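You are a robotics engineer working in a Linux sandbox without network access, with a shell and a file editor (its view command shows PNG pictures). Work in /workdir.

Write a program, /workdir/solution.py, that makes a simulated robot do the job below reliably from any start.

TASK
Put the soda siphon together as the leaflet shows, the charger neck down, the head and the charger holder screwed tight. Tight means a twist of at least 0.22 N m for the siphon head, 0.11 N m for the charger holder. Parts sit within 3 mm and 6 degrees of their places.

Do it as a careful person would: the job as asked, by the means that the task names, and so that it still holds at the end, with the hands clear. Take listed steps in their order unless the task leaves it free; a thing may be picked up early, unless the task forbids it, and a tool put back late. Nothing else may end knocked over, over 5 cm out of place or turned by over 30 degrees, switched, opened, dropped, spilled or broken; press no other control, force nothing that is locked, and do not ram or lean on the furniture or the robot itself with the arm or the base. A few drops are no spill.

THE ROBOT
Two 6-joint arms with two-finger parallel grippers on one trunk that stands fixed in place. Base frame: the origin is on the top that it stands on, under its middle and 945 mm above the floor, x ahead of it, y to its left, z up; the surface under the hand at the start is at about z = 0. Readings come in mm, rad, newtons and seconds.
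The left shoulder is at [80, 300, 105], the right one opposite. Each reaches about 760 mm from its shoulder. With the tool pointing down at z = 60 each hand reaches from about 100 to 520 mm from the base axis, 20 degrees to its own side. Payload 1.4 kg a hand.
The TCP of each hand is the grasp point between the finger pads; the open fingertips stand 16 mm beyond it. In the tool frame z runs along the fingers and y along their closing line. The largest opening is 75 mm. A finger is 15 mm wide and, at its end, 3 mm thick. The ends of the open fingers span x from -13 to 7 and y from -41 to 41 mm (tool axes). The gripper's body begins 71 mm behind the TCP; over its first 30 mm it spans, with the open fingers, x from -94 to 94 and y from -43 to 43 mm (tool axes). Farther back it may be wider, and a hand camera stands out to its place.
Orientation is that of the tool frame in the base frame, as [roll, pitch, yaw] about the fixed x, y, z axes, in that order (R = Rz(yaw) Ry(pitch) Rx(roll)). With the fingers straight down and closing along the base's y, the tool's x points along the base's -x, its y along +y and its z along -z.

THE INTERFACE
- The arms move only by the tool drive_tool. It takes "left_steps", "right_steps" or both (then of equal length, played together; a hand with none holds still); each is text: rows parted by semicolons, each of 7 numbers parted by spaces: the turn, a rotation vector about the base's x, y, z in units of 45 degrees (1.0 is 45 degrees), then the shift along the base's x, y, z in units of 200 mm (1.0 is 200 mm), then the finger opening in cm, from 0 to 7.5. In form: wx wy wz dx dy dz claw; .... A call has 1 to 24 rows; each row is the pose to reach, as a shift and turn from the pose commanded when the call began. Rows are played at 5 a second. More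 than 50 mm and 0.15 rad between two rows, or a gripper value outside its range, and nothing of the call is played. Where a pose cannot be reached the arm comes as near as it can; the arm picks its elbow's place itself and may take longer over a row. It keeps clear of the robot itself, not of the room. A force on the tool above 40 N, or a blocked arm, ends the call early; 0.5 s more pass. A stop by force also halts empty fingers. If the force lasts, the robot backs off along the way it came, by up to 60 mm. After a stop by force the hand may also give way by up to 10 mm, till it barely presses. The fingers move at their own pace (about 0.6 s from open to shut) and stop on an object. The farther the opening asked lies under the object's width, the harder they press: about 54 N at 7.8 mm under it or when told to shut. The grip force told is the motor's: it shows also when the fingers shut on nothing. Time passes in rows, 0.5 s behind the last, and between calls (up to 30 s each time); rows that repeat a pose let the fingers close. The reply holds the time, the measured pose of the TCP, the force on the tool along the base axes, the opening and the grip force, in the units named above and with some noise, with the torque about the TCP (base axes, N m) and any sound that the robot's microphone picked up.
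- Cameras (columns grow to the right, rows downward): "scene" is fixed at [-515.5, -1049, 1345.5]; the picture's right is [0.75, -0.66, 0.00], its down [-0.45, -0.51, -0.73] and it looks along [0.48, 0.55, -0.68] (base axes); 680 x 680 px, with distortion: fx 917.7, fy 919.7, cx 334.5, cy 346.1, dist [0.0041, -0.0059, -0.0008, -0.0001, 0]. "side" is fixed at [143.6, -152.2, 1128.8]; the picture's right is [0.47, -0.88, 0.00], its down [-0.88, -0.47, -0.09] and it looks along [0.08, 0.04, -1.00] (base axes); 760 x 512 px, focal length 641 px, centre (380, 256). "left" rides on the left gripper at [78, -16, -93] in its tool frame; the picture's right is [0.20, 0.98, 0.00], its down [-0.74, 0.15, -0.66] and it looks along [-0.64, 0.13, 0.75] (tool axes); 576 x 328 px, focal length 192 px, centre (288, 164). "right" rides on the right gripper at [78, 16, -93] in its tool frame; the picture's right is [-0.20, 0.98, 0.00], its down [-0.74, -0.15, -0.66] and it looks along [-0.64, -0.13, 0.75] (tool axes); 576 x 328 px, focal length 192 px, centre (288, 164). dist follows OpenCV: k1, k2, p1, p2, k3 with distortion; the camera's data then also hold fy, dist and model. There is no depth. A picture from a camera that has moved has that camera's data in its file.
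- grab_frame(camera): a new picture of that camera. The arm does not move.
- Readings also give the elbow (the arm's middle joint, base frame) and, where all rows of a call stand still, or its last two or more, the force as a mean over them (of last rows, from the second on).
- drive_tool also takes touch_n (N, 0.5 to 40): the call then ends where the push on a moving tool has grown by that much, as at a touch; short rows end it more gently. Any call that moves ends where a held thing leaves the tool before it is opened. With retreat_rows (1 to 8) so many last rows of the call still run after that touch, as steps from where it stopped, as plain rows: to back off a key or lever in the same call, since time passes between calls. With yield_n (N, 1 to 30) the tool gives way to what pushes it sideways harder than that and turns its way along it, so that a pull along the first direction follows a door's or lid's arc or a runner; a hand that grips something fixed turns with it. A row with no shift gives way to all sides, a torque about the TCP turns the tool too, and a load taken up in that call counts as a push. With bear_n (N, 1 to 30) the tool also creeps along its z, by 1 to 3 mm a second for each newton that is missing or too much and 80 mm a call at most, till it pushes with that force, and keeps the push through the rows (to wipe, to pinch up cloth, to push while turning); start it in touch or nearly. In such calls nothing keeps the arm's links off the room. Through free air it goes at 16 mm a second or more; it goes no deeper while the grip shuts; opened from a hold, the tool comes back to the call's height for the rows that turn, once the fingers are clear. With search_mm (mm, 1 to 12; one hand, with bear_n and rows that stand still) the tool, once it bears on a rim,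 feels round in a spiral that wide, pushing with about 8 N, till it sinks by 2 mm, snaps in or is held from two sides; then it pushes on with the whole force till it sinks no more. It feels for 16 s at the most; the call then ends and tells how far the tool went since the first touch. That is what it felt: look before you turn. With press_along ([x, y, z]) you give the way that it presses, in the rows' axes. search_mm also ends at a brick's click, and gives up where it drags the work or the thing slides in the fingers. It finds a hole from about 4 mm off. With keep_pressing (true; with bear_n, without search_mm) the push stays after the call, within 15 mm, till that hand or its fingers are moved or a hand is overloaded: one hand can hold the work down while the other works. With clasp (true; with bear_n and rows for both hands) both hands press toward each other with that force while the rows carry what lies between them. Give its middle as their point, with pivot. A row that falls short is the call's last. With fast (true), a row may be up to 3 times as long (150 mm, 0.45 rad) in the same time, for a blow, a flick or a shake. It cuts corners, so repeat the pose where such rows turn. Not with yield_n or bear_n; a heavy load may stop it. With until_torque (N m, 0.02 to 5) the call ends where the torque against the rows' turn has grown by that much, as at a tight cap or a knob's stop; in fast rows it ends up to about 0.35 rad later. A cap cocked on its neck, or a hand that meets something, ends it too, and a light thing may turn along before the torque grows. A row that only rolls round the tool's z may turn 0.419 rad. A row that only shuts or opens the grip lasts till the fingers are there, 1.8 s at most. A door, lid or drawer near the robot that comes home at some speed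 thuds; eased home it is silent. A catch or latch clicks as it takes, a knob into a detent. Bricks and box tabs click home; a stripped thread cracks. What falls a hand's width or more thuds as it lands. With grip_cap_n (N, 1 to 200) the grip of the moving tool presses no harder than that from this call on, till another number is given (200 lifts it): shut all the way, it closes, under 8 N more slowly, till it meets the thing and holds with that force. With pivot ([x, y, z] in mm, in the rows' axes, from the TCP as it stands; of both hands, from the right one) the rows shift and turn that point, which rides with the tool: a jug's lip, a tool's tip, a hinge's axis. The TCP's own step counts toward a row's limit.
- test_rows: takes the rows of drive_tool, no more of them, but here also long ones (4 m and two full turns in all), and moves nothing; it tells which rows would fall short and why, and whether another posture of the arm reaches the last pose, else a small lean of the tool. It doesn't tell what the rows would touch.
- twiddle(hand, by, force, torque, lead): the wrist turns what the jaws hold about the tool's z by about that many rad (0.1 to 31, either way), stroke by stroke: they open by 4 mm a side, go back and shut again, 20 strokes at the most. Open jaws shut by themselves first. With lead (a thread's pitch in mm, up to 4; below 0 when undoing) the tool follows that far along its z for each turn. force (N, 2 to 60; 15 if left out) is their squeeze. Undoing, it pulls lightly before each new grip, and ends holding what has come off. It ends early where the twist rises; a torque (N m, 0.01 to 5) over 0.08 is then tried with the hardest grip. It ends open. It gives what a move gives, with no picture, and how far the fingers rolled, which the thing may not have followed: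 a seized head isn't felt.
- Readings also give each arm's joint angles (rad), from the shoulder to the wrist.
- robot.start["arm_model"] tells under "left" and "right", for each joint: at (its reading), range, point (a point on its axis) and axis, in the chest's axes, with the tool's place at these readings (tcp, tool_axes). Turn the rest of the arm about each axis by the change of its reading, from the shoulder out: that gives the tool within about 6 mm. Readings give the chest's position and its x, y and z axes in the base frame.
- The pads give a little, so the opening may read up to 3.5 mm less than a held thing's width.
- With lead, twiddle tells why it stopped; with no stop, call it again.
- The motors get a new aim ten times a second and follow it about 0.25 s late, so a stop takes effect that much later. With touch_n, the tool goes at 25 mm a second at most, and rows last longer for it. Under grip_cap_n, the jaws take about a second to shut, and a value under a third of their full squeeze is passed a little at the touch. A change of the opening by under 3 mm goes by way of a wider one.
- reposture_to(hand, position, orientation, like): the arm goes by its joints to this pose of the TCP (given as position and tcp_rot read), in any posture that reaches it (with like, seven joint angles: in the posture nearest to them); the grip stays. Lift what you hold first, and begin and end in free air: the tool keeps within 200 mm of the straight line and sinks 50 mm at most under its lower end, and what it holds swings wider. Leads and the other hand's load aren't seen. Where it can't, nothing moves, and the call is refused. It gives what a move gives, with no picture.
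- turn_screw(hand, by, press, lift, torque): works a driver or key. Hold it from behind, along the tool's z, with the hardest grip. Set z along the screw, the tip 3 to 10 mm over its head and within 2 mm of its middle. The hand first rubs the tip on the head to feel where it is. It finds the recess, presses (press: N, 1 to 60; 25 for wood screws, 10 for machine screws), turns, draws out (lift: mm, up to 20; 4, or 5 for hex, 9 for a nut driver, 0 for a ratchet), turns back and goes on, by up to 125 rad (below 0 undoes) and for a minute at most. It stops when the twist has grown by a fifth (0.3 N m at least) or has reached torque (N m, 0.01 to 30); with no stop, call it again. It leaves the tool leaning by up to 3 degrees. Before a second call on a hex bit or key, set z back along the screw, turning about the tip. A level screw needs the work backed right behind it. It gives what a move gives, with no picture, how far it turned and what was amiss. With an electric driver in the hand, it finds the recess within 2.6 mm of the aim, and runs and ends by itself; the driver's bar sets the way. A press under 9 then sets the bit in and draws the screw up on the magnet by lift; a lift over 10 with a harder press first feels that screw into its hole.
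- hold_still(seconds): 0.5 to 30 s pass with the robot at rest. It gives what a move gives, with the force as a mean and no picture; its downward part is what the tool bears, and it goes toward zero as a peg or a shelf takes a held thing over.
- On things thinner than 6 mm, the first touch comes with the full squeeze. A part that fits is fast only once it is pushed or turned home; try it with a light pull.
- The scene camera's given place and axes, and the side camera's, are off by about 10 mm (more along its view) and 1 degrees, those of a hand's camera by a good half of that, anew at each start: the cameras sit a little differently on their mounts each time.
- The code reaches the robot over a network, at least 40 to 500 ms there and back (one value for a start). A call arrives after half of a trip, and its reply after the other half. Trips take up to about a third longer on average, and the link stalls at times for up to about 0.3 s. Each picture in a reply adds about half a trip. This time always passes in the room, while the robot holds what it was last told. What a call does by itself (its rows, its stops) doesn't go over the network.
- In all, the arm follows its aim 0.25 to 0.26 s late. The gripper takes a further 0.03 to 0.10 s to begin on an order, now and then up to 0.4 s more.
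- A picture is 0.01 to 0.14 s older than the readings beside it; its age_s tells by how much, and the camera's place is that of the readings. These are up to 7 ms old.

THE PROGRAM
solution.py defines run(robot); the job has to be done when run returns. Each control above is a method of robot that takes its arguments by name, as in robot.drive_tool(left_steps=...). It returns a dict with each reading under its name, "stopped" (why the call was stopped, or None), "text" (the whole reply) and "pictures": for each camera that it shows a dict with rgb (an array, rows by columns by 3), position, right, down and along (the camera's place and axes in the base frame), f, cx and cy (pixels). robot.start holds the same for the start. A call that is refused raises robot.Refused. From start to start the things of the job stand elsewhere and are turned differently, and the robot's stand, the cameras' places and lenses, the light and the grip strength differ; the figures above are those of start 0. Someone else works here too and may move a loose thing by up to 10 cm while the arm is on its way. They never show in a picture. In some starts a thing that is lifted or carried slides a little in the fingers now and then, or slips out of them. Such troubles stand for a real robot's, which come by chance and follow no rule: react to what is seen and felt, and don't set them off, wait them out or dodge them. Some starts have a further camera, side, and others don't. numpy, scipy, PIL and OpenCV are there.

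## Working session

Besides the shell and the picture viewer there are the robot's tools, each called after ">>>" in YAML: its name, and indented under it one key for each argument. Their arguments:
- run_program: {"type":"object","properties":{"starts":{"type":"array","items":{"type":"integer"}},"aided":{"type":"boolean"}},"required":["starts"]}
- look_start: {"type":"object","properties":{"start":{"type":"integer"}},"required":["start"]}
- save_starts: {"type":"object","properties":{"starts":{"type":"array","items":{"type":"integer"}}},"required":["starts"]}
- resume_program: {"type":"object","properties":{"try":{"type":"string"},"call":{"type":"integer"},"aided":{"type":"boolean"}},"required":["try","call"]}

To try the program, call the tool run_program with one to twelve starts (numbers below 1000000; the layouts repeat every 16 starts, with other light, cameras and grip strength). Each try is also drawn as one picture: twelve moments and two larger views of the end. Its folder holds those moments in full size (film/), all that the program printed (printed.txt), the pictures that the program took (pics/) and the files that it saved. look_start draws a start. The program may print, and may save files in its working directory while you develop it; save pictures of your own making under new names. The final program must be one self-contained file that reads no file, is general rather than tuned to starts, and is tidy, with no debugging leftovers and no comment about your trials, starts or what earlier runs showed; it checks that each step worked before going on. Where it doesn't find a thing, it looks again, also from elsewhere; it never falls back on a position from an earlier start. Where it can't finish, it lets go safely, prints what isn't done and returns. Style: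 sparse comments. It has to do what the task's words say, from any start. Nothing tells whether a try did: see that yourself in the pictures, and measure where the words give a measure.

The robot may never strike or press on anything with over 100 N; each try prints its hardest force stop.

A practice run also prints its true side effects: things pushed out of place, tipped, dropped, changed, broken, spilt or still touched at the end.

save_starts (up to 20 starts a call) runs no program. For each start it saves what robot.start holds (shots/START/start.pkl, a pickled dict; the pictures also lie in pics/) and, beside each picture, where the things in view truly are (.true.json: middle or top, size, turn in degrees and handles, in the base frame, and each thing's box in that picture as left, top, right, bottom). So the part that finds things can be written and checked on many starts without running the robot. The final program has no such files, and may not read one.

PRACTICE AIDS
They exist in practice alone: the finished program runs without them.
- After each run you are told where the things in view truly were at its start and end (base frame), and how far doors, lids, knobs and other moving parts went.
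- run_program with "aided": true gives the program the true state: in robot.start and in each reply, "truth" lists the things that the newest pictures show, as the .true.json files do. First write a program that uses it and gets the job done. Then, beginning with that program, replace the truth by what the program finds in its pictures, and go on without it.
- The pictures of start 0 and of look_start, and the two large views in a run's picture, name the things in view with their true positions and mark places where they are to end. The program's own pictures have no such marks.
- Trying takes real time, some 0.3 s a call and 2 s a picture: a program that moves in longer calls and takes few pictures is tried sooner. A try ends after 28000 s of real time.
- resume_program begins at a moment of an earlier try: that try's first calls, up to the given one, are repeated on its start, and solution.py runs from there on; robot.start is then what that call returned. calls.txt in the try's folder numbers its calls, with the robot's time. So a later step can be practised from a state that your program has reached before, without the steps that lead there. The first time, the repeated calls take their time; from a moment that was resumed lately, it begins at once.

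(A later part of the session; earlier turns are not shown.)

```bash
cd /workdir && cat src/a_geom.py src/b_vision.py
```

```text
"""Assemble a soda siphon with two arms: sleeve, riser tube, head, charger, holder.

Lengths are in mm, angles in rad. A round part's pose is the middle of its lower end and its axis.
"""
from collections import Counter, namedtuple
from contextlib import contextmanager, suppress
from dataclasses import dataclass, field, replace
from functools import cache, cached_property, lru_cache

import cv2
import numpy as np
from numpy.lib.stride_tricks import sliding_window_view
from scipy.spatial.transform import Rotation

UP = np.array([0.0, 0.0, 1.0])
DEG = np.pi / 180


class Trouble(Exception):
    """A step did not work out."""


@contextmanager
def suppose(thing, **changes):
    """Let a thing's attributes be other than they are, for planning."""
    kept = {name: getattr(thing, name) for name in changes}
    vars(thing).update(changes)
    try:
        yield
    finally:
        vars(thing).update(kept)


def norm(v):
    return np.sqrt(np.square(v).sum(-1))


def unit(v):
    v = np.asarray(v, float)
    return v / (norm(v)[..., None] + 1e-12)


def dot(a, b):
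    return (a * b).sum(-1)


def across(v, axis):
    return v - dot(v, axis)[..., None] * axis


def skew(v):
    return np.array([[0, -v[2], v[1]], [v[2], 0, -v[0]], [-v[1], v[0], 0]])


def turn(rotvec):
    return Rotation.from_rotvec(np.reshape(rotvec, (-1, 3))).as_matrix().reshape(np.shape(rotvec) + (3,))


def rotvec(R):
    return Rotation.from_matrix(R).as_rotvec()


def swing(a, b):
    """The shortest turn that takes direction a to b, as a rotation vector."""
    c = np.cross(a, b)
    return unit(c) * np.arctan2(norm(c), dot(a, b))[..., None]


def level(azimuth):
    return np.stack([np.cos(azimuth), np.sin(azimuth), 0 * azimuth], -1)


def bearing(v):
    return np.arctan2(v[..., 1], v[..., 0])


def slanted(ahead, tilt, axis=UP):
    """Tool axes that point down `axis`, raised by `tilt` toward `ahead`, the jaws across both."""
    c, s = (np.asarray(f(tilt))[..., None] for f in (np.cos, np.sin))
    x, z = -ahead * c - axis * s, ahead * s - axis * c
    return np.stack([x, np.cross(z, x), z], -1)


def basis(axis, side):
    side = unit(across(np.asarray(side, float), axis))
    return np.stack([axis, side, np.cross(axis, side)], -1)


def grid(*axes):
    return np.stack(np.meshgrid(*axes, indexing='ij'), -1).reshape(-1, len(axes))


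def span(limit, step):
    n = int(limit / step + 0.5)
    return np.arange(-n, n + 1) * float(step)


# ---------------------------------------------------------------- the arm's build

ARM_BASE = np.array([60.0, 300.0, 0.0])
SHOULDER_OUT, SHOULDER_UP, UPPER_ARM, FOREARM, FOREARM_RISE = 20.0, 105.1, 264.0, 245.0, 60.0
WRIST, HAND, CRANK = 74.0, 166.3, 44.0
JOINT_LOW = np.array([-2.56, -1.51, 0.06, -1.51, 0.06, -2.03])
JOINT_HIGH = np.array([2.99, 2.03, 3.03, 1.515, 3.08, 2.03])
FULL_OPEN = 75.0


def links(q, side):
    """Joint centres, tool place and tool axes for joint angles q (..., 6); the right arm mirrors the left."""
    out = level(-q[..., 0])
    normal = np.cross(UP, out)

    def pitched(a):
        return out * np.sin(a)[..., None] + UP * np.cos(a)[..., None]

    fore, wrist = q[..., 1] + q[..., 2], q[..., 1] + q[..., 2] + q[..., 3]
    shoulder = ARM_BASE + SHOULDER_OUT * out + SHOULDER_UP * UP
    elbow = shoulder + UPPER_ARM * pitched(q[..., 1])
    crook = elbow + FOREARM_RISE * pitched(fore - np.pi / 2)
    pitch = crook + FOREARM * pitched(fore)
    u, v = pitched(wrist), pitched(wrist - np.pi / 2)
    yaw = pitch + WRIST * u
    s5, c5, s6, c6 = (f(q[..., i])[..., None] for i in (4, 5) for f in (np.sin, np.cos))
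    z, y = u * s5 - normal * c5, normal * s5 + u * c5
    x, y = -v * c6 - y * s6, y * c6 - v * s6
    mirror = np.array([1, side, 1])
    joints = np.stack([shoulder, elbow, crook + 45 * pitched(fore), pitch, yaw + 60 * v, yaw], -2) * mirror
    return joints, (yaw + HAND * z + CRANK * x) * mirror, np.stack([x, y * side, z], -1) * mirror[:, None]


def forward(q, side):
    return links(q, side)[1:]


def inverse(p, R, side, error):
    """Joint angles for tool poses, and how far their readings stay inside the range (below 0: out of reach)."""
    mirror = np.array([1, side, 1])
    x, z = R[..., 0] * mirror, R[..., 2] * mirror
    yaw = p * mirror - HAND * z - CRANK * x - ARM_BASE
    x, z = np.broadcast_to(x, yaw.shape), np.broadcast_to(z, yaw.shape)
    q1 = -bearing(yaw)
    out = level(-q1)
    normal = np.cross(UP, out)
    q5 = np.arccos(np.clip(-dot(z, normal), -1, 1))
    wrist = np.arctan2(dot(z, out), z[..., 2]) % (2 * np.pi)
    r = dot(yaw, out) - SHOULDER_OUT - WRIST * np.sin(wrist)
    h = yaw[..., 2] - SHOULDER_UP - WRIST * np.cos(wrist)
    reach, fore = np.hypot(r, h), np.hypot(FOREARM, FOREARM_RISE)
    bend = np.arccos(np.clip((reach ** 2 - UPPER_ARM ** 2 - fore ** 2) / (2 * UPPER_ARM * fore), -1, 1))
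    q2 = np.arctan2(r, h) - np.arctan2(fore * np.sin(bend), UPPER_ARM + fore * np.cos(bend))
    q3 = bend + np.arctan2(FOREARM_RISE, FOREARM)
    v = -out * np.cos(wrist)[..., None] + UP * np.sin(wrist)[..., None]
    q6 = np.arctan2(-dot(x, np.cross(v, z)), -dot(x, v))
    q = np.stack([q1, q2, q3, wrist - q2 - q3, q5, q6], -1)
    room = np.minimum(q - error - JOINT_LOW, JOINT_HIGH - q + error).min(-1)
    return q, np.minimum(room, np.minimum(bend - 0.3, np.sin(q5) - 0.25))


def jacobian(q, side):
    """Shift and turn of the tool for each joint (6 by 6)."""
    p, R = forward(q + np.vstack([np.zeros(6), 1e-5 * np.eye(6)]), side)
    return np.hstack([p[1:] - p[0], rotvec(R[1:] @ R[0].T)]).T / 1e-5


def beads(a, b, n):
    return np.linspace(np.array(a, float), np.array(b, float), n)


def hand_balls(opening, side):
    """Balls (x, y, z, radius) that cover gripper, camera and, last, the fingers, in tool axes."""
    body = [(x, y, -84, 19) for x in (-80, -45, -10) for y in (-32, 0, 32)]
    body += [(-44, 0, z, 36) for z in (-112, -140)]
    body += list(beads((5, -8 * side, -125, 9), (64, -15 * side, -106, 9), 5)) + [(84, -17 * side, -100, 19)]
    finger = [(-35, 14, -57, 17), (-5, 15, -55, 17), (-24, 6, -30, 11), (-2, 8, -30, 12),
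              (-10, 3, -10, 8), (2, 4, -10, 8), (-4, 2, 4, 6), (3, 2, 11, 5)]
    return np.array(body + [(x, s * (y + opening / 2), z, r) for x, y, z, r in finger for s in (1, -1)])


UPPER_BALLS, LINK_BALLS, BODY_BALLS = 6, 14, 31


def arm_balls(q, side, opening, load=None):
    """Middles (..., n, 3) and radii of balls that cover the arm and what it carries."""
    joints, p, R = links(q, side)
    t = np.linspace(0, 1, UPPER_BALLS)[:, None]
    upper = joints[..., :1, :] * (1 - t) + joints[..., 1:2, :] * t
    fore = joints[..., 2:3, :] * (1 - t) + joints[..., 3:4, :] * t
    hand = hand_balls(opening, side)
    if load is not None:
        hand = np.vstack([hand, load])
    middles = p[..., None, :] + hand[:, :3] @ np.swapaxes(R, -1, -2)
    radii = np.r_[50, 44, 42, 42, 50, 56, 52, 42, 38, 38, 40, 48, 42, 44, hand[:, 3]]
    return np.concatenate([upper, fore, joints[..., 4:, :], middles], -2), radii


def corner_gap(r, h):
    return np.hypot(np.maximum(r, 0), np.maximum(h, 0)) + np.minimum(np.maximum(r, h), 0)


def ball_gap(X, balls):
    squared = dot(X, X)[..., None] - 2 * X @ balls[:, :3].T + dot(balls[:, :3], balls[:, :3])
    return (np.sqrt(np.abs(squared)) - balls[:, 3]).min(-1)


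# ---------------------------------------------------------------- round parts in pictures

class Shape:
    """A solid of revolution: (radius, height) from the bottom up, the heights of its creases, its top holes."""

    def __init__(self, profile, creases=(), holes=()):
        self.profile = np.array(profile, float)
        self.creases, self.holes = tuple(creases), tuple(holes)
        self.radius, self.height = self.profile.max(0)

    def radius_at(self, z):
        heights = np.maximum.accumulate(self.profile[:, 1]) + 1e-6 * np.arange(len(self.profile))
        return np.interp(z, heights, self.profile[:, 0], left=-99, right=-99)

    def gap(self, r, z):
        """About the distance of points (radius, height) from the surface; below 0 inside."""
        a, b = self.profile[:-1], self.profile[1:]
        r, z = r[..., None], z[..., None]
        h = np.maximum(a[:, 1] - z, z - b[:, 1])
        return corner_gap(r - np.maximum(a[:, 0], b[:, 0]), h).min(-1)

    def topped(self, part, z):
        """This shape with another one set into or onto it, its lower end at height z."""
        upper = part.profile + [0, z]
        if part.profile[0, 0] > self.radius_at(z + 1):
            joint = [self.profile[self.profile[:, 1] < z], [(self.radius_at(z - 0.01), z)], upper]
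        else:
            joint = [self.profile, [(part.radius_at(self.height - z - 1), self.height)],
                     upper[upper[:, 1] > self.height - 0.01]]
        profile = np.vstack(joint)
        profile = profile[np.r_[True, norm(np.diff(profile, axis=0)) > 0.05]]
        return Shape(profile, self.creases + tuple(c + z for c in part.creases), part.holes)

    def lying(self, azimuth):
        """Pose on its side, its middle over the origin and its top toward `azimuth`."""
        slopes = span(0.2, 0.002)[:, None]
        heights = (self.profile[:, 0] * np.cos(slopes) - (self.profile[:, 1] - self.height / 2) * np.sin(slopes)).max(1)
        axis = unit(level(azimuth) + UP * np.tan(slopes[heights.argmin()]))
        return UP * heights.min() - axis * self.height / 2, axis

    @lru_cache(3000)
    def outline(self, out, up, step):
        """Visible edge points and their tangents for an eye `out` along x from the axis and `up` above the bottom."""
        P = np.vstack([[0, self.profile[0, 1]], self.profile, [0, self.height]])
        d = np.diff(P, axis=0)
        length = norm(d)
        nr, nz = d[:, 1] / length, -d[:, 0] / length
        cos = (P[:-1, 0] - nz * (up - P[:-1, 1]) / np.maximum(nr, 1e-9)) / out
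        points, tangents = [np.zeros((0, 3))], [np.zeros((0, 3))]
        for k in np.flatnonzero((nr > 1e-3) & (np.abs(cos) < 1)):
            n = max(1, round(length[k] / step))
            rz = P[k] + ((np.arange(n) + 0.5) / n)[:, None] * d[k]
            for sign in (1, -1):
                lift = np.array([[cos[k], sign * np.sqrt(1 - cos[k] ** 2), 0], UP])
                points.append(rz @ lift)
                tangents.append(np.tile(d[k] @ lift / length[k], (n, 1)))
        rings = [(*P[k], k) for k in range(1, len(P) - 1)]
        if up > self.height + 0.15 * out:
            rings += [(r, self.height, 0) for r in self.holes]
        for r, z, k in rings:
            n = max(8, int(2 * np.pi * r / step))
            a = (np.arange(n) + 0.5) * 2 * np.pi / n
            if k:
                below, above = (nr[j] * (out * np.cos(a) - r) + nz[j] * (up - z) > 0 for j in (k - 1, k))
                convex = d[k - 1, 0] * d[k, 1] > d[k - 1, 1] * d[k, 0]
                crease = any(abs(z - c) < 0.01 for c in self.creases)
                a = a[((below ^ above) & convex) | (below & above & crease)]
            points.append(r * level(a) + z * UP)
            tangents.append(level(a + np.pi / 2))
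        X, T = np.vstack(points), np.vstack(tangents)
        ray = X[:, None] + unit([out, 0, up] - X)[:, None] * np.geomspace(1.5, 2.5 * self.radius + 20, 14)[:, None]
        seen = (np.hypot(ray[..., 0], ray[..., 1]) > self.radius_at(ray[..., 2]) - 0.3).all(1)
        return X[seen], T[seen]


BOTTLE = Shape([(42, 0), (42, 5), (40, 9.5), (29.1, 9.7), (29, 138.4), (28.2, 145.3), (26.9, 149.9), (23.7, 156.3),
                (20.7, 160.4), (17.4, 164.7), (17.3, 178), (16.2, 180)], [9.7], [12.3])
SLEEVE = Shape([(11, 0), (11, 50.7), (15.8, 50.7), (15.8, 59)], [50.7, 59], [4.8])
RISER = Shape([(3.5, 0), (3.5, 160.8), (14.3, 160.8), (14.3, 170)])
HEAD = Shape([(23.1, 0), (23.1, 29.4), (21.7, 40.4), (16.9, 46.5), (12.4, 46.6), (12.4, 63.5)], [46.6], [9.3])
CHARGER = Shape([(4, 0), (4, 8), (9, 16), (9, 60), (8.1, 62.9), (6.1, 64.5)])
HOLDER = Shape([(16.7, 0), (16.7, 55), (16, 58.4), (14.6, 61.3), (9.8, 63.8), (4, 65)])
HEAD_WITH_LEVER = Shape([(23, 0), (23, 8), (55, 8), (55, 45), (20, 45), (17, 49), (13, 49), (13, 64)])
WHOLE = (-1, 999)

FINGER = np.array([(7.7, 0, 15.7), (-6.8, 0, 11.9), (-48.1, 0, -45), (7.4, 1.95, 17.35), (7.7, 7.3, -12.95),
                   (7.8, 22, -48), (8, 29, -60), (8, 0, -72), (8, 29, -72), (-60, 0, -70)])
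FINGER_EDGES = [(0, 1, 3), (1, 2, 14), (3, 4, 7), (4, 5, 10)]
HOUSING = grid((-80, 12), (-60, 60), (-66, -110))


def finger_corners(opening):
    return [(FINGER + [0, opening / 2, 0]) * [1, s, 1] for s in (1, -1)]


DIRECTIONS, SLIDE = 12, 12
TINTS = np.array([[1 / 3, 1 / 3, 1 / 3], [1, -1, 0], [0, 1, -1]]).T


@cache
def slides(reach):
    return grid(span(reach, 1), span(reach, 1))


def in_sight(eye, X, balls, solids):
    """Which lines from `eye` to X miss all balls and solids."""
    ray, length = unit(X - eye), norm(X - eye)[:, None]
    to = balls[:, :3] - eye[..., None, :]
    t = dot(ray[:, None], to)
    clear = ~((dot(to, to) - t ** 2 < balls[:, 3] ** 2) & (t > 0) & (t < length)).any(1)
    for solid in solids:
        middle, size = solid.bounds()
        t = dot(middle - eye, ray)[:, None]
        near = np.flatnonzero(norm(eye + t * ray - middle) < size)
        t = np.clip(t + np.linspace(-size, size, 40), 0, length - 3)[near]
        clear[near] &= solid.gap(X[near, None] + (t - length[near])[..., None] * ray[near, None]).min(1) > 0.7
    return clear


class View:
    """One picture with its camera: `eye` is its place, the rows of R are right, down and along."""

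    def __init__(self, picture):
        self.eye = np.array(picture['position'], float)
        self.R = turn(rotvec(np.array([picture[k] for k in ('right', 'down', 'along')], float)))
        self.focal = np.array([picture['f'], picture.get('fy', picture['f'])])
        self.centre = np.array([picture['cx'], picture['cy']]) - 0.5
        self.rgb = cv2.GaussianBlur(np.asarray(picture['rgb'], np.float32) + 12, (0, 0), 0.7)
        self.free = np.ones(self.rgb.shape[:2], np.float32)
        self.balls, self.solids, self.white = np.zeros((0, 4)), [], None

    def pixels(self, X):
        local = (X - self.eye) @ self.R.T
        return local[..., :2] / np.maximum(local[..., 2:], 1) * self.focal + self.centre

    def ground(self, uv, z):
        """Where pixels' rays meet the level plane at height z; far off where they miss it."""
        ray = np.c_[(uv - self.centre) / self.focal, np.ones(len(uv))] @ self.R
        t = (z - self.eye[2]) / ray[:, 2:]
        return self.eye + ray * np.where(t > 0, t, 1e4)

    def normals(self, X, T):
        d = unit(self.pixels(X + 0.01 * T) - self.pixels(X))
        return np.stack([-d[..., 1], d[..., 0]], -1)

    def cover(self, X):
        hull = cv2.convexHull(np.round(self.pixels(X)).astype(np.int32))
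        cv2.fillConvexPoly(self.free, hull, 0)
        cv2.polylines(self.free, [hull], True, 0, 4)

    @staticmethod
    def read(image, uv):
        flat = uv.reshape(len(uv), -1, 2).astype(np.float32)
        parts = [cv2.remap(image, flat[i:i + 30000], None, cv2.INTER_LINEAR) for i in range(0, len(flat), 30000)]
        return np.concatenate(parts).reshape(uv.shape[:-1] + image.shape[2:])

    def open_at(self, uv):
        inside = ((uv > 2) & (uv < np.array(self.free.shape[::-1]) - 3)).all(-1)
        return inside & (self.read(self.free, uv) > 0.99)

    def likeness(self, rgb, colour):
        """Near 1 for that colour: brightness and two hues beside the counter's, then their spreads."""
        tint = np.log(np.maximum(rgb, 1) / self.white) @ TINTS
        return np.exp(-(norm((tint - colour[0]) / colour[1]) / 1.5) ** 4)

    def unblocked(self, X):
        return in_sight(self.eye, X, self.balls, self.solids)

    @cached_property
    def edge_maps(self):
        """For each edge direction: near 1 on a clear edge, about 0 in clutter. The last map is `free`."""
        soft = np.log(cv2.GaussianBlur(self.rgb, (0, 0), 0.8))
        gx, gy = (cv2.Sobel(soft, -1, i, 1 - i) / 8 for i in (1, 0))
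        xx, xy, yy, maps = dot(gx, gx), dot(gx, gy), dot(gy, gy), []
        for c, s, _ in level(np.arange(DIRECTIONS) * np.pi / DIRECTIONS).tolist():
            a = np.abs(xx * c * c + 2 * xy * c * s + yy * s * s)
            a, b = np.sqrt(a), np.sqrt(np.abs(xx + yy - a))
            maps.append((a - b) / (a + b + 0.03) * self.free)
        return np.pad(maps + [self.free], ((0, 0), (2 * SLIDE,) * 2, (2 * SLIDE,) * 2))

    def sweep(self, uv, n, reach):
        """How well edge points fit the picture when slid by up to `reach` whole pixels: slides and scores."""
        windows = sliding_window_view(self.edge_maps, (2 * reach + 1,) * 2, (1, 2))
        direction = np.round(bearing(n) / np.pi * DIRECTIONS).astype(int) % DIRECTIONS
        u, v = np.clip(np.round(uv).astype(int) + 2 * SLIDE - reach, 0, np.array(windows.shape[2:0:-1]) - 1).T
        score = windows[direction, v, u].sum(0) / (windows[-1, v, u].sum(0) + 0.1 * len(uv) + 5)
        return slides(reach), score.T.ravel()

    def nearest_edges(self, uv, n, reach):
        """Offset along n to the likeliest edge within `reach` pixels, and its weight."""
        offsets = span(reach + 1, 0.5)
        line = uv[:, None] + offsets[:, None] * n[:, None]
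        strip = sum(self.read(self.rgb, line + k * n[:, None, ::-1] * [1, -1]) for k in (-1, 0, 1)) / 3
        g = norm((strip[:, 2:] - strip[:, :-2]) / (strip.mean(1, keepdims=True) + 1))
        before, mid, after, offsets = g[:, :-2], g[:, 1:-1], g[:, 2:], offsets[2:-2]
        merit = ((mid >= before) & (mid > after)) * mid / (mid + 0.06) * np.exp(-(offsets / reach) ** 2)
        i = merit.argmax(1)
        a, b, c, merit = (v[np.arange(len(i)), i] for v in (before, mid, after, merit))
        fine = 0.25 * np.clip((a - c) / np.minimum(a - 2 * b + c, -1e-9), -1, 1)
        return offsets[i] + fine, (merit > 0) * b ** 2 / (b ** 2 + 0.04 ** 2)

    def edge_points(self, shape, p, axis, heights=WHOLE, grain=1.0):
        up = (self.eye - p) @ axis
        out = self.eye - p - up * axis
        R = np.array([unit(out), skew(axis) @ unit(out), axis])
        out, up = max(round(norm(out) / grain), 1) * grain, round(up / grain) * grain
        reach = np.hypot(out, up - (max(heights[0], 0) + min(heights[1], shape.height)) / 2)
        X, T = shape.outline(out, up, 2.5 * reach / self.focal[0])
        keep = (X[:, 2] > heights[0]) & (X[:, 2] < heights[1])
        return X[keep] @ R + p, T[keep] @ R

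    def visible(self, X, T):
        keep = ((X - self.eye) @ self.R[2] > 20) & self.unblocked(X)
        if len(X):
            keep &= self.open_at(self.pixels(X))
        return X[keep], T[keep]


@dataclass
class Sight:
    """A rigid model matched to a picture: turned by R about `pivot`, then shifted."""
    pivot: np.ndarray
    shift: np.ndarray = field(default_factory=lambda: np.zeros(3))
    R: np.ndarray = field(default_factory=lambda: np.eye(3))
    quality = merit = count = reach = girth = 0
    info = prior = p = axis = rest = None

    def moved(self, X):
        return (X - self.pivot) @ self.R.T + self.pivot + self.shift

    def at(self, z):
        return self.p + z * self.axis


def refine(view, model, sight, prior, reaches=(4, 3, 2, 2, 1.5, 1.5)):
    """Pull a model onto the picture's edges. `model(sight)` gives its edge points and tangents."""
    sight.prior = prior
    for reach in reaches:
        X, T = view.visible(*model(sight))
        if len(X) < 10:
            sight.quality = 0
            break
        n, local = view.normals(X, T), (X - view.eye) @ view.R.T
        offset, weight = view.nearest_edges(view.pixels(X), n, reach)
        g = n * view.focal / local[:, 2:]
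        g = np.c_[g, -dot(g, local[:, :2]) / local[:, 2]] @ view.R
        A = np.c_[g, np.cross(X - sight.pivot - sight.shift, g)]
        state, step = np.r_[sight.shift, rotvec(sight.R)], np.zeros(6)
        for _ in range(5):
            miss = offset - A @ step
            w = weight / (1 + (miss / (0.25 * reach + 0.1)) ** 2) ** 2 * min(3, 300 / len(X))
            sight.info = A.T @ (A * w[:, None])
            step = np.linalg.solve(sight.info + prior, A.T @ (w * offset) - prior @ state)
        sight.shift, sight.R = sight.shift + step[:3], turn(step[3:]) @ sight.R
        sight.quality, sight.count = float(np.mean(weight * np.exp(-(miss / 0.7) ** 2))), len(X)
    return sight


def match(view, model, pivot, doubt, lean_doubt, tries=3):
    """Search round a model's expected pose, which is uncertain by `doubt` mm and `lean_doubt` rad."""
    X, T = model(Sight(pivot))
    keep = view.unblocked(X)
    X, T = X[keep], T[keep]
    ray, depth = unit(pivot - view.eye), (pivot - view.eye) @ view.R[2]
    if len(X) < 10 or depth < 30:
        return Sight(pivot)
    X, T = X[::len(X) // 100 + 1], T[::len(X) // 100 + 1]
    n, pixel = view.normals(X, T), depth / view.focal[0]
    size = np.clip(np.ptp(view.pixels(X), axis=0).max() / 2, 5, 90)
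    reach = int(min(SLIDE, 2.5 * doubt / pixel + 1))
    tiles = span(2.4 * doubt, (2 * reach + 1) * pixel)
    places = grid(tiles, tiles, span(2 * doubt, max(2.0 / size * depth, doubt / 2))) @ [view.R[0], view.R[1], ray]
    found = []
    for roll in span(2 * lean_doubt, max(3.0 / size, lean_doubt)):
        R = turn(roll * ray)
        for place in places[(norm(places) < 2.6 * doubt) & (places @ view.R[2] > -0.6 * depth)]:
            slide, score = view.sweep(view.pixels((X - pivot) @ R.T + pivot + place), n, reach)
            best = np.argsort(-score)[:12]
            shifts = place + slide[best] @ view.R[:2] * (depth + place @ view.R[2]) / view.focal[0]
            score = score[best] - 0.01 * (dot(shifts, shifts) / doubt ** 2 + (roll / lean_doubt) ** 2)
            found += zip(score, shifts, [R] * 12)
    prior = np.diag([doubt ** -2.0] * 3 + [lean_doubt ** -2.0] * 3)
    starts, sights = [], []
    for _, shift, R in sorted(found, key=lambda f: -f[0])[:500]:
        if len(starts) < tries and all(norm(across(shift - s, ray)) > 2.5 * pixel or norm(shift - s) > 3 / size * depth
                                       for s in starts):
            starts.append(shift)
            sights.append(refine(view, model, Sight(pivot, shift, R), prior))
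    return max(sights, key=lambda s: s.quality * s.count / (s.count + 15) - 0.005 * dot(s.shift, s.shift) / doubt ** 2)


def find_round(view, shape, p, axis, doubt, lean_doubt, heights=WHOLE):
    def model(sight):
        return view.edge_points(shape, sight.moved(p), sight.R @ axis, heights)

    X, _ = view.visible(*view.edge_points(shape, p, axis, heights))
    pivot = p + axis * (np.mean((X - p) @ axis) if len(X) else shape.height / 2)
    sight = match(view, model, pivot, doubt, lean_doubt)
    sight.p, sight.axis = sight.moved(p), sight.R @ axis
    sight.girth = np.median(norm(across(X - p, axis))) if len(X) else 1
    return sight


def colour_match(view, part, sight):
    """The share of a sighted part that has the part's colour."""
    z = np.linspace(*part.coloured, 5)[:, None, None]
    side = unit(np.cross(sight.axis, sight.pivot - view.eye)) * np.array([[-0.6], [0], [0.6]])
    X = (sight.at(z) + side * part.shape.radius_at(z)).reshape(-1, 3)
    X = view.visible(X, X)[0]
    return view.likeness(view.read(view.rgb, view.pixels(X)), part.colour).mean() if len(X) > 2 else 0.5


def scan(view, part, rests, within, tries=4):
    """Sightings of a part that rests in one of the poses `rests`, shifted over the counter to places `within`."""
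    tint = cv2.dilate(cv2.blur(view.likeness(view.rgb, part.colour), (3, 3)), np.ones((5, 5))) * view.free
    tile, mark = 2 * SLIDE + 1, np.mean(part.coloured)
    corners = grid(*(np.linspace(0, n - tile, n // tile + 1).astype(int) for n in tint.shape[::-1]))
    tint = sliding_window_view(tint, (tile, tile))[corners[:, 1], corners[:, 0]].swapaxes(1, 2).reshape(len(corners), -1)
    tiles, tint = corners[tint.max(1) > 0.5] + SLIDE, tint[tint.max(1) > 0.5]
    found = []
    for foot, axis, heights in rests:
        X = view.ground(tiles, foot[2] + mark * axis[2])
        near = np.flatnonzero((norm(X - view.eye) < 650) & within(X))
        for i in near[view.unblocked(X[near])]:
            E, T = view.edge_points(part.shape, X[i] - mark * axis, axis, heights, grain=20)
            E, T = E[::len(E) // 70 + 1], T[::len(E) // 70 + 1]
            slide, score = view.sweep(view.pixels(E), view.normals(E, T), SLIDE)
            j = (score * tint[i]).argmax()
            found.append((score[j] * tint[i, j], view.ground(tiles[i] + slide[j:j + 1], X[i, 2])[0], axis, heights))
    sights = []
    for _, middle, axis, heights in sorted(found, key=lambda f: -f[0])[:tries]:
        p, doubt = middle - mark * axis, 0.025 * norm(middle - view.eye)
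        sight = refine(view, lambda s: view.edge_points(part.shape, s.moved(p), s.R @ axis, heights),
                       Sight(middle), np.diag([doubt ** -2.0] * 3 + [(4 * DEG) ** -2] * 3))
        sight.p, sight.axis, sight.rest = sight.moved(p), sight.R @ axis, (p, axis, heights)
        sight.merit = sight.quality * sight.count / (sight.count + 12) * min(1, 2 * colour_match(view, part, sight))
        sight.reach = norm(middle - view.eye)
        sights.append(sight)
    return sights


def frame_score(view, corners, places, slack):
    """How well a rectangle's edges fit the picture at each place (x, y, turn), within `slack` pixels."""
    sides = np.roll(corners, -1, 0) - corners
    X = (corners[:, None] + np.linspace(0.05, 0.95, 10)[:, None] * sides[:, None]).reshape(-1, 3)
    R = np.swapaxes(turn(places[:, 2:] * UP), 1, 2)
    X, T = X @ R + places[:, None] * [1, 1, 0], np.repeat(unit(sides), 10, 0) @ R
    maps = np.array([cv2.dilate(m, np.ones((2 * slack + 1,) * 2)) - cv2.blur(np.abs(m), (25, 25))
                     for m in view.edge_maps[:-1]]) * view.edge_maps[-1]
    direction = np.round(bearing(view.normals(X, T)) / np.pi * DIRECTIONS).astype(int) % DIRECTIONS
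    u, v = np.moveaxis(np.clip(view.pixels(X) + 2 * SLIDE + 0.5, 0, np.array(maps.shape[:0:-1]) - 1).astype(int), -1, 0)
    return (maps[direction, v, u] * ((X - view.eye) @ view.R[2] > 50)).sum(1)


def finger_outline(opening):
    X, T = [], []
    for corners in finger_corners(opening):
        for a, b, n in FINGER_EDGES:
            X.append(corners[a] + np.linspace(0.12, 0.88, n)[:, None] * (corners[b] - corners[a]))
            T.append(np.tile(unit(corners[b] - corners[a]), (n, 1)))
    return np.vstack(X), np.vstack(T)


def find_fingers(view):
    """Match the open fingers in a view whose camera is given in tool axes."""
    X, T = finger_outline(FULL_OPEN)
    n, shifts = view.normals(X, T), grid(span(11, 1), span(11, 1), span(22, 2)) @ view.R
    u, v = np.moveaxis(np.round(view.pixels(X + shifts[:, None])).astype(int) + 2 * SLIDE, -1, 0)
    score = view.edge_maps[np.round(bearing(n) / np.pi * DIRECTIONS).astype(int) % DIRECTIONS, v, u].mean(1)
    sight = Sight(view.eye, shifts[score.argmax()])
    prior = np.diag([8.0 ** -2] * 3 + [(0.5 * DEG) ** -2] * 3)
    return refine(view, lambda s: (s.moved(X), T @ s.R.T), sight, prior)
```

```bash
cd /workdir && cat src/c_world.py src/d_motion.py
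```

```text
# ---------------------------------------------------------------- what is where

CAMERA_AT = np.array([77.9, -15.7, -93.1])
CAMERA_AXES = turn(rotvec([[0.2031, 0.9792, 0], [-0.7385, 0.153, -0.6567], [-0.643, 0.1334, 0.7542]]))
JOINT_OFFSET = np.array([0.9, 0.9, 0.9, 1.2, 1.8, 1.8]) * DEG
JOINT_PLAY = np.array([0.35, 0.3, 0.3, 0.5, 0.7, 0.7]) * DEG
GATE = 6
BLOCK_HALF, PLATE_HALF = np.array([75.0, 30, 26]), np.array([36.0, 100, 10])
MAST = np.c_[beads((0, 0, 110), (-165, 0, 630), 18), np.full(18, 32.0)]


class Arm:
    """`error` holds what the joint readings lack: six lasting offsets, then six of passing play.

    The soft joints have to be commanded by `lead` beyond the readings that they are to come to."""

    def __init__(self, name, side, first):
        self.name, self.side, self.slot = name, side, slice(first, first + 12)
        self.error, self.lead = np.zeros(12), np.zeros(6)
        self.eye = CAMERA_AT * [1, side, 1]
        self.lens = np.diag([side, 1, 1]) @ CAMERA_AXES @ np.diag([1, side, 1])
        self.opening = self.width = FULL_OPEN
        self.read = self.command = self.force = self.torque = None
        self.white = self.part = self.grip = self.way_out = None
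        self.calibrated = False

    @property
    def bias(self):
        return self.error[:6] + self.error[6:]

    @property
    def q(self):
        return self.read + self.bias

    @property
    def aim(self):
        return self.command - self.lead + self.bias

    @property
    def pressing(self):
        return self.force[2] > 7 or norm(self.force[:2]) > 10

    def pose(self):
        return forward(self.q, self.side)

    def balls(self):
        X, radii = arm_balls(self.q, self.side, self.width)
        return np.c_[X.reshape(-1, 3), np.resize(radii, X.size // 3)]

    def gaze(self, X):
        p, R = self.pose()
        return unit(X - p - R @ self.eye)

    def solve(self, p, R):
        return inverse(p, R, self.side, self.bias)

    def reaching(self, p, R):
        return self.solve(p, R)[0]

    def supposed_at(self, q):
        return suppose(self, read=q - self.bias)

    def correct(self, step):
        self.error += step


class Part:
    """A round part; while `arm` carries it, its pose is kept in tool axes."""

    def __init__(self, name, shape, colour=None, coloured=None, p=None):
        self.name, self.shape, self.hull = name, shape, shape
        self.colour, self.coloured, self.shown = colour, coloured, WHOLE
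        self.p, self.axis = p, UP
        self.arm = self.slot = None
        self.lost = False

    def frame(self):
        return self.arm.pose() if self.arm else (np.zeros(3), np.eye(3))

    def pose(self):
        p, R = self.frame()
        return p + R @ self.p, R @ self.axis

    def at(self, z):
        p, axis = self.pose()
        return p + z * axis

    def bounds(self):
        return self.at(self.shape.height / 2), np.hypot(self.shape.height / 2, self.shape.radius) + 1

    def gap(self, X, hull=False):
        p, axis = self.pose()
        return (self.hull if hull else self.shape).gap(norm(across(X - p, axis)), (X - p) @ axis)

    def balls(self):
        """Balls that cover the part, from its lower end up, in the frame that its pose is kept in."""
        ring, balls = level(np.arange(8) * np.pi / 4) @ (turn(swing(UP, self.axis))).T, []
        for z in np.linspace(4, self.hull.height - 4, int(self.hull.height / 13)):
            radius = self.hull.radius_at(z) + 1
            size = min(radius, z + 10, 31)
            middles = self.p + z * self.axis + (ring * (radius - size) if radius - size > 5 else np.zeros((1, 3)))
            balls.append(np.c_[middles, np.full(len(middles), size)])
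        return np.vstack(balls)

    def correct(self, step):
        if self.p is not None:
            self.p, self.axis = self.p + step[:3], turn(step[3:]) @ self.axis


class Box:
    lost = False

    def __init__(self, half, p=None):
        self.half, self.p, self.R, self.slot = np.array(half, float), p, np.eye(3), None

    def bounds(self):
        return self.p, norm(self.half)

    def gap(self, X, hull=False):
        d = np.abs((X - self.p) @ self.R) - self.half
        return norm(np.maximum(d, 0)) + np.minimum(d.max(-1), 0)

    def correct(self, step):
        if self.p is not None:
            self.p = self.p + across(step[:3], UP)


def carry(twist, source, target):
    """A shift and turn (6 rows) about `source`, restated about `target`."""
    return np.vstack([twist[:3] - skew(target - source) @ twist[3:], twist[3:]])


class Belief:
    """One Kalman filter over the arms' joint errors and the parts' poses."""

    def __init__(self, arms, parts):
        self.bodies = list(arms) + list(parts)
        self.P = np.diag(np.r_[JOINT_OFFSET, JOINT_PLAY, JOINT_OFFSET, JOINT_PLAY, np.zeros(6 * len(parts))] ** 2)
        for i, part in enumerate(parts):
            part.slot = slice(24 + 6 * i, 30 + 6 * i)

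    def reset(self, part, shift, lean, about=0):
        """Forget a part's past: its point at height `about` is known to `shift`, its axis to `lean`."""
        self.P[part.slot] = self.P[:, part.slot] = 0
        self.loosen(part, shift, lean, about)

    def tie(self, box, part):
        """A box's place is from now on corrected along with a part's."""
        self.P[box.slot] = self.P[part.slot]
        self.P[:, box.slot] = self.P[:, part.slot]

    def loosen(self, part, shift, lean, about=0):
        L = carry(np.diag(np.r_[np.ones(3) * shift, np.ones(3) * lean]), about * part.axis, np.zeros(3))
        self.P[part.slot, part.slot] += L @ L.T

    def wander(self, arm, travel):
        play = slice(arm.slot.start + 6, arm.slot.stop)
        keep = np.exp(-travel / 0.25)
        arm.error[6:] *= keep
        self.P[play] *= keep[:, None]
        self.P[:, play] *= keep
        self.P[play, play] += np.diag(JOINT_PLAY ** 2 * (1 - keep ** 2) + np.minimum(0.5 * travel, 0.1 * DEG) ** 2)

    def twist(self, body, X):
        """How a body moves at X with the filter's state."""
        H = np.zeros((6, len(self.P)))
        if isinstance(body, Arm):
            H[:, body.slot] = np.tile(carry(jacobian(body.q, body.side), body.pose()[0], X), 2)
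            return H
        H[:, body.slot] = carry(np.kron(np.eye(2), body.frame()[1]), body.at(0), X)
        return H + self.twist(body.arm, X) if body.arm else H

    def spread(self, a, b, X, axis=UP):
        """Covariance of two bodies' relative shift at X and their relative lean."""
        H = self.twist(a, X) - self.twist(b, X)
        H[3:] = across(H[3:].T, axis).T
        return H @ self.P @ H.T

    def doubt(self, a, b, X, axis=UP):
        C = self.spread(a, b, X, axis)
        return tuple(np.sqrt(np.linalg.eigvalsh(C[i:i + 3, i:i + 3])[-1]) for i in (0, 3))

    def update(self, H, miss, noise, gate=np.inf):
        S = np.linalg.inv(H @ self.P @ H.T + noise)
        surprise = np.sqrt(miss @ S @ miss)
        if surprise < gate:
            K = self.P @ H.T @ S
            self.P -= K @ H @ self.P
            self.P = (self.P + self.P.T) / 2
            for body in self.bodies:
                body.correct((K @ miss)[body.slot])
        return surprise

    def observe(self, arm, part, sight, eye, gate):
        ray, reach = unit(sight.pivot - eye), norm(sight.pivot - eye)
        along, sideways = np.outer(ray, ray), np.eye(3) - np.outer(ray, ray)
        noise = np.linalg.inv(sight.info + np.diag([1e-5] * 3 + [1.0] * 3))
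        miss = noise @ (sight.info + sight.prior) @ np.r_[sight.shift, rotvec(sight.R)]
        noise[:3, :3] += (0.0015 * reach) ** 2 * sideways + (0.4 / sight.girth * reach) ** 2 * along
        noise[3:, 3:] += (0.25 * DEG) ** 2 * along + (1.0 * DEG) ** 2 * sideways
        return self.update(self.twist(part, sight.pivot) - self.twist(arm, sight.pivot), miss, noise, gate)


class World:
    def __init__(self):
        self.left, self.right = self.arms = Arm('left', 1, 0), Arm('right', -1, 12)
        self.bottle, self.sleeve, self.riser, self.head, self.charger, self.holder = self.parts = (
            Part('bottle', BOTTLE, ((-0.45, 0, 0.02), (0.45, 0.08, 0.08)), (25, 130)),
            Part('measuring sleeve', SLEEVE, ((0, -0.02, -0.02), (0.5, 0.08, 0.08)), (8, 48)),
            Part('riser tube', RISER, ((-0.6, -0.5, -0.5), (0.6, 0.22, 0.18)), (162, 169)),
            Part('siphon head', HEAD, ((-1.25, 0, -0.03), (0.5, 0.1, 0.1)), (6, 36)),
            Part('charger', CHARGER, ((-0.7, 0.22, 0.7), (0.6, 0.13, 0.22)), (26, 58)),
            Part('charger holder', HOLDER, ((-0.8, 0.95, 0.03), (0.6, 0.3, 0.15)), (10, 54)))
        self.head.hull = HEAD_WITH_LEVER
        self.block, self.leaflet = self.boxes = Box(BLOCK_HALF), Box((157, 218, 49))
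        self.belief = Belief(self.arms, self.parts + self.boxes)
        self.stands = [Part('stand', Shape([(r, 0), (r, 100)]), p=np.array(p, float))
                       for r, p in ((52, ARM_BASE), (52, ARM_BASE * [1, -1, 1]), (54, (0, 0, 0)))]
        self.stands += [Box(PLATE_HALF, ARM_BASE * [1, side, 1] + PLATE_HALF * UP) for side in (1, -1)]
        self.readings = None

    def other(self, arm):
        return self.right if arm is self.left else self.left

    def solids(self, *but):
        return [s for s in (*self.parts, *self.boxes, *self.stands) if s.p is not None and s not in but]

    def blockers(self, *but):
        return [s for s in self.solids(*but) if not s.lost]

    def note(self, reply):
        self.readings = {name: value for name, value in reply.items() if name != 'pictures'}
        for arm in self.arms:
            read = np.array(reply[arm.name + '_joint angles'], float)[[0, 1, 3, 4, 5, 6]]
            if arm.read is not None:
                self.belief.wander(arm, np.maximum(np.abs(read - arm.read) - 0.001, 0))
            arm.read, arm.width = read, reply[arm.name + '_gripper_width']
            arm.force, arm.torque = (np.array(reply[arm.name + key], float) for key in ('_force', '_ft_torque'))

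    def hand_view(self, arm, picture):
        """A hand's picture. The camera's seat on the hand is settled by how it sees the open fingers."""
        view = View(picture)
        view.eye, view.R = arm.eye, arm.lens
        if not arm.calibrated and arm.width > FULL_OPEN - 1:
            sight = find_fingers(view)
            if sight.quality > 0.5:
                arm.eye, arm.lens, arm.calibrated = arm.eye - sight.R.T @ sight.shift, arm.lens @ sight.R, True
            view = View(picture)
            view.eye, view.R = arm.eye, arm.lens
        for piece in finger_corners(arm.width) + [HOUSING]:
            view.cover(piece)
        self.aim(arm, view)
        return view

    def aim(self, arm, view, part=None):
        """Give a hand's picture its camera's present place, and tell it what stands in the way."""
        p, R = arm.pose()
        view.eye, view.R, view.white = p + R @ arm.eye, arm.lens @ R.T, arm.white
        view.balls = np.vstack([self.other(arm).balls(), arm.balls()[:2 * UPPER_BALLS], MAST])
        view.solids = self.blockers(part)

    def sight(self, arm, view, part):
        self.aim(arm, view, part)
        p, axis = part.pose()
        doubt, lean = self.belief.doubt(part, arm, part.at(np.clip(part.shown, 0, part.shape.height).mean()), axis)
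        return find_round(view, part.shape, p, axis, doubt + 1.5, lean + 1.0 * DEG, part.shown)

    def see(self, arm, view, part, stricter=0):
        """Look for a part where it is believed to be; if it is there, learn from it."""
        sight = self.sight(arm, view, part)
        sure = part.arm or part is self.bottle and sight.count > 60
        good = sight.quality > (0.38 if sure else 0.44) + stricter and sight.count >= 20
        return good and self.belief.observe(arm, part, sight, view.eye, GATE) < GATE

    def unsettle(self, part, shift, lean):
        """Allow that a part has slid between the jaws, or else over the counter."""
        if part.arm:
            self.belief.loosen(part, shift * np.array([1, 0.1, 1]), lean * np.array([0.1, 1, 0.1]), -part.p @ part.axis)
        else:
            self.belief.loosen(part, shift * np.array([1, 1, 0.1]), lean * np.array([0.1, 0.1, 1]), part.shape.height / 2)

    def follow(self, arm, view, part):
        """Like `see`, but the part may have slid a little."""
        if self.see(arm, view, part):
            return True
        kept = self.belief.P.copy()
        self.unsettle(part, 6, 8 * DEG)
        seen = self.see(arm, view, part, 0.1)
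        if not seen:
            self.belief.P = kept
        return seen


# ---------------------------------------------------------------- moving about

ROW_SHIFT, ROW_TURN, MOST_ROWS = 36.0, 0.12, 24
CEILING = 205.0


def strides(p, R):
    """Shift and turn between the poses that follow each other along the last pose axis."""
    cos = (dot(R[..., 1:, :, :], R[..., :-1, :, :]).sum(-1) - 1) / 2
    return norm(np.diff(p, axis=-2)), np.arccos(np.clip(cos, -1, 1))


class Rig(World):
    def __init__(self, robot):
        super().__init__()
        self.robot, self.random = robot, np.random.default_rng(0)
        self.note(robot.start)
        for arm in self.arms:
            arm.command = arm.read

    def picture(self, arm):
        return self.robot.grab_frame(camera=arm.name)['pictures'][arm.name]

    def look(self, arm, *parts):
        """Take a picture by hand; returns those of the parts that are seen about where they should be."""
        view = self.hand_view(arm, self.picture(arm))
        return [part for part in parts if self.follow(arm, view, part)]

    def drive(self, arm, commands, openings, **options):
        """One call of the robot; tells whether all its rows were played."""
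        (p0, R0), (p, R) = forward(arm.command, arm.side), forward(commands, arm.side)
        table = np.c_[rotvec(R @ R0.T) / (45 * DEG), (p - p0) / 200, np.array(openings) / 10]
        steps = '; '.join(' '.join(f'{x:.5f}' for x in row) for row in table)
        try:
            reply = self.robot.drive_tool(**{arm.name + '_steps': steps}, **options)
        except self.robot.Refused as refusal:
            raise Trouble(f'a move of the {arm.name} arm was refused: {refusal}') from None
        self.note(reply)
        short = reply['stopped'] or 'out of reach' in reply['text']
        if reply['stopped']:
            arm.lead = np.zeros(6)
        arm.command = arm.read + arm.lead if short else commands[-1]
        for hand in self.arms:
            if hand.part and hand.opening == 0 and hand.width < hand.grip.width - 7:
                raise Trouble(f'the {self.lose(hand).name} slipped out of the {hand.name} hand')
        if reply['stopped']:
            raise Trouble(reply['stopped'])
        return not short

    def play(self, arm, path, keep=0.8, openings=None, **options):
        """Drive through joint angles. The arm rests short of its aim; all but `keep` of that is made up later."""
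        path = np.asarray(path) - arm.bias
        commands = np.clip(path + arm.lead, JOINT_LOW, JOINT_HIGH)
        openings = np.full(len(path), arm.opening) if openings is None else np.array(openings, float)
        arm.opening = openings[-1]
        calls = np.array_split(np.arange(len(path)), -(-len(path) // MOST_ROWS))
        if all(self.drive(arm, commands[rows], openings[rows], **options) for rows in calls) and keep < 1:
            arm.lead = arm.command - arm.read - keep * np.clip(path[-1] - arm.read, -DEG, DEG)

    def ease(self, arm):
        """Take the command back to where the arm is, so that it presses on nothing and nothing springs."""
        rows = min(int(np.abs(arm.command - arm.read).max() / (1.5 * DEG)) + 1, MOST_ROWS)
        arm.lead = np.zeros(6)
        self.drive(arm, beads(arm.command, arm.read, rows + 1)[1:], [arm.opening] * rows)

    def glide(self, arm, p, R=None, step=ROW_SHIFT, about=None, **options):
        """Go toward a pose as far as the arm reaches; the point `about` (else the TCP) goes straight."""
        p0, R0 = arm.pose()
        R = R0 if R is None else R
        lever = np.zeros(3) if about is None else R0.T @ (about - p0)
        w = rotvec(R @ R0.T)
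        n = int(max((norm(p - p0) + norm(lever) * norm(w) / 2) / step, norm(w) / ROW_TURN)) + 1
        t = np.arange(1, n + 1)[:, None] / n
        Rs = turn(t * w) @ R0
        q, room = arm.solve((p0 + R0 @ lever) * (1 - t) + (p + R @ lever) * t - Rs @ lever, Rs)
        within = np.minimum.accumulate(room) > -0.12
        if within.any():
            self.play(arm, q[within], **options)

    def nudge(self, arm, shift, **options):
        self.glide(arm, arm.pose()[0] + shift, **options)

    def jaws(self, arm, opening, **options):
        self.play(arm, [arm.aim] * 2, 1, [opening] * 2, **options)

    def settle(self, arm, p, R, about=None, within=0.35):
        """Glide to a pose and repeat that until the readings agree, or the hand meets something."""
        lever = np.zeros(3) if about is None else arm.pose()[1].T @ (about - arm.pose()[0])
        for _ in range(4):
            self.glide(arm, p, R, 8, about, keep=0.35)
            if arm.pressing:
                return self.ease(arm)
            at, turned = arm.pose()
            about = at + turned @ lever
            if norm((about - p - R @ lever) * [1, 1, 0.3]) < within:
                return

    def attach(self, arm, part):
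        """The jaws have shut on a part and so centred it."""
        p, R = arm.pose()
        z = -arm.grip.p @ arm.grip.axis
        held, part.axis = R.T @ (part.at(z) - p) * [1, 0, 1], unit(R.T @ part.axis * [1, 0, 1])
        part.p, part.arm, arm.part = held - z * part.axis, arm, part
        self.belief.reset(part, np.array([1.5, 0.5, 1.5]), np.array([1, 2, 1]) * DEG, z)

    def detach(self, arm):
        part = arm.part
        part.p, part.axis = part.pose()
        part.arm = arm.part = None
        self.belief.reset(part, 4, 3 * DEG, part.shape.height / 2)
        return part

    def lose(self, arm):
        """What a hand held has fallen: onto the bottle if it was over it, else onto the counter."""
        part, arm.lead = self.detach(arm), np.zeros(6)
        over = part is not self.bottle and norm(across(part.p - self.bottle.p, UP)) < 25
        part.p, part.lost = np.r_[part.p[:2], min(part.p[2], self.bottle.hull.height - 25) * over], True
        return part

    def gaps(self, arm, q, opening=None, load=None, touching=()):
        """For each pose and each ball of the arm, the distance to the nearest thing.

        The hand may meet what is in `touching`, and its fingers may then come down to the counter."""
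        X, radii = arm_balls(q, arm.side, arm.width if opening is None else opening, load)
        floor = X[..., 2] - 4
        floor[..., BODY_BALLS:] += 26 if touching else 14
        gap = np.minimum(ball_gap(X, np.vstack([self.other(arm).balls(), MAST])), floor)
        gap = np.minimum(gap, np.minimum(670 - X[..., 0], 720 - np.abs(X[..., 1])))
        for solid in self.solids(arm.part):
            middle, size = solid.bounds()
            near = norm(X - middle) - radii < size + 70
            near[..., :UPPER_BALLS] &= solid is not self.stands[arm is self.right]
            near[..., LINK_BALLS:] &= solid not in touching
            gap[near] = np.minimum(gap[near], solid.gap(X[near], hull=True))
        own = norm(X[..., LINK_BALLS:, None, :] - X[..., None, :UPPER_BALLS:2, :]).min(-1) - 46
        gap[..., LINK_BALLS:] = np.minimum(gap[..., LINK_BALLS:], own)
        return gap - radii

    def way(self, arm, goal, attempt):
        """Joint angles of a short way that keeps well clear: above loose things, but with the bottle upright and low."""
        load, start, heavy = arm.part.balls() if arm.part else None, arm.q, arm.part is self.bottle
        ends, end_gaps = arm_balls(np.array([start, goal]), arm.side, arm.width, load)[0], self.gaps(
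            arm, np.array([start, goal]), load=load)

        def through(vias, n):
            stops = np.concatenate([[[start]] * len(vias), vias, [[goal]] * len(vias)], 1)
            t = np.sin(np.arange(n)[:, None] / n * np.pi / 2) ** 2
            legs = stops[:, :-1, None] * (1 - t) + stops[:, 1:, None] * t
            q = np.concatenate([legs.reshape(len(vias), -1, 6), stops[:, -1:]], 1)
            p, R = forward(q, arm.side)
            if heavy:
                R = turn(swing(R @ arm.part.axis, UP)) @ R
            exact, room = arm.solve(p, R)
            return exact if heavy else q, p, R, room

        def spare(q, wanted):
            """The gap beyond the wanted one, of which less is asked near a tight start or goal."""
            away = norm(arm_balls(q, arm.side, arm.width, load)[0][..., None, :, :] - ends)
            need = np.minimum(wanted, (end_gaps - 3 + wanted / 80 * away).min(-2))
            return (self.gaps(arm, q, load=load) - need).min(-1)

        def cost(vias):
            q, p, R, room = through(vias, 8)
            shift, swung = strides(p, R)
            lowest = p[..., 2] + (-20 if load is None else np.minimum(R[..., 2, :] @ arm.part.p, -20))
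            price = 1 + (np.abs(lowest - 35) if heavy else np.maximum(CEILING - lowest, 0)) / 40
            price += 50 * (room < 0.02) + 1000 * np.maximum(-room, 0) + (np.minimum(spare(q, 40), 0) / -9) ** 3
            return ((shift + 120 * swung) * (price[:, 1:] + price[:, :-1])).sum(1)

        size, (feet, turned) = min(np.abs(goal - start).max(), 0.5), forward(np.array([start, goal]), arm.side)
        best = arm.reaching(feet + 30 * attempt * UP, turned) if attempt % 2 else beads(start, goal, 4)[1:3]
        for spread in np.geomspace(0.5 * size + 0.2 * attempt, 0.08 * size + 0.01, 5 + 4 * attempt):
            noise = spread * self.random.normal(size=(32, 1, 6)) + spread * self.random.normal(size=(32, 2, 6)) / 2
            vias = np.clip(best + noise * (np.arange(32) > 0)[:, None, None], JOINT_LOW, JOINT_HIGH)
            best = vias[cost(vias).argmin()]
        q, p, R, room = (x[0] for x in through(best[None], 80))
        if spare(q, 14 - 1.5 * attempt).min() < 0 or room.min() < min(0, room[0], room[-1]) - 0.03:
            return None
        shift, swung = strides(p, R)
        along = np.r_[0, np.cumsum(np.maximum(shift / ROW_SHIFT, swung / ROW_TURN) * (2 if heavy else 1))]
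        marks = np.linspace(0, along[-1], int(along[-1]) + 2)[1:]
        return np.stack([np.interp(marks, along, angle) for angle in q.T], 1)

    def route(self, arm, goal):
        """Each attempt asks for less room; the later ones pass where the head's lever only might be."""
        for attempt in range(6):
            with suppose(self.head, hull=HEAD if attempt > 2 else HEAD_WITH_LEVER):
                if (path := self.way(arm, goal, attempt)) is not None:
                    return path
        raise Trouble(f'no clear way for the {arm.name} arm')

    def travel(self, arm, goal, opening=None):
        if opening is not None:
            arm.opening = opening
        if np.abs(goal - arm.q).max() < 3 * DEG and (arm.part or abs(arm.opening - arm.width) < 3):
            return
        for _ in range(3):
            with suppose(arm, width=max(arm.width, arm.opening)):
                path = self.route(arm, goal)
            self.play(arm, path)
            if norm(forward(goal, arm.side)[0] - arm.pose()[0]) < 30:
                return
        raise Trouble(f'the {arm.name} arm does not get through')

    def viewpoint(self, arm, X, reaches, dips, merit, *targets):
        """Joint angles from which the hand's camera has X in plain view; `merit` rates the line of sight."""
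        azimuth, reach, dip, off = grid(span(np.pi, 10 * DEG), reaches, np.array(dips) * DEG, [0, 9 * DEG, 18 * DEG]).T
        ray = level(azimuth) * np.cos(dip)[:, None] - UP * np.sin(dip)[:, None]
        eye, R = X - ray * reach[:, None], slanted(level(azimuth), 49 * DEG - dip + off)
        q, room = arm.solve(eye - R @ arm.eye, R)
        ok = np.flatnonzero(room > 0.06)
        gap = self.gaps(arm, q[ok], FULL_OPEN).min(-1)
        ok, gap = ok[gap > 15], gap[gap > 15]
        if not len(ok):
            raise Trouble(f'the {arm.name} hand finds no place to look from')
        blockers = np.vstack([self.other(arm).balls(), MAST]), self.blockers(*targets)
        seen = sum(in_sight(eye[ok], X + dz * UP + 0 * eye[ok], *blockers) for dz in (-12, 0, 12))
        score = seen - (np.maximum(45 - gap, 0) / 20) ** 2 - reach[ok] / 100 - 0.1 * norm(q[ok] - arm.q) - off[ok]
        return q[ok[(score + 2 * np.minimum(room[ok], 0.2) + merit(ray[ok])).argmax()]]

    def rise(self, arm):
        p, R = arm.pose()
        self.glide(arm, np.r_[p[:2], max(p[2], 215)], slanted(unit(across(-R[:, 0], UP)), 25 * DEG))

    def withdraw(self, arm):
        """Open the jaws and take the fingers away from what they are round."""
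        if arm.way_out is not None:
            if arm.opening == 0:
                with suppress(Trouble):
                    self.ease(arm)
            for _ in range(2):
                if arm.opening < arm.grip.opening or arm.width < arm.grip.opening - 5:
                    with suppress(Trouble):
                        self.jaws(arm, arm.grip.opening)
            way_out, arm.way_out = arm.way_out, None
            self.nudge(arm, arm.pose()[1] @ way_out, step=18)

    def parked(self, arm):
        return arm.reaching(np.array([280.0, 330 * arm.side, 300]), slanted(level(0.0), 45 * DEG))

    def park(self, *arms):
        for arm in arms:
            self.withdraw(arm)
        for arm in arms[:-1]:
            with suppress(Trouble):
                self.travel(arm, self.parked(arm), FULL_OPEN)
        for arm in arms[::-1]:
            self.travel(arm, self.parked(arm), FULL_OPEN)
```

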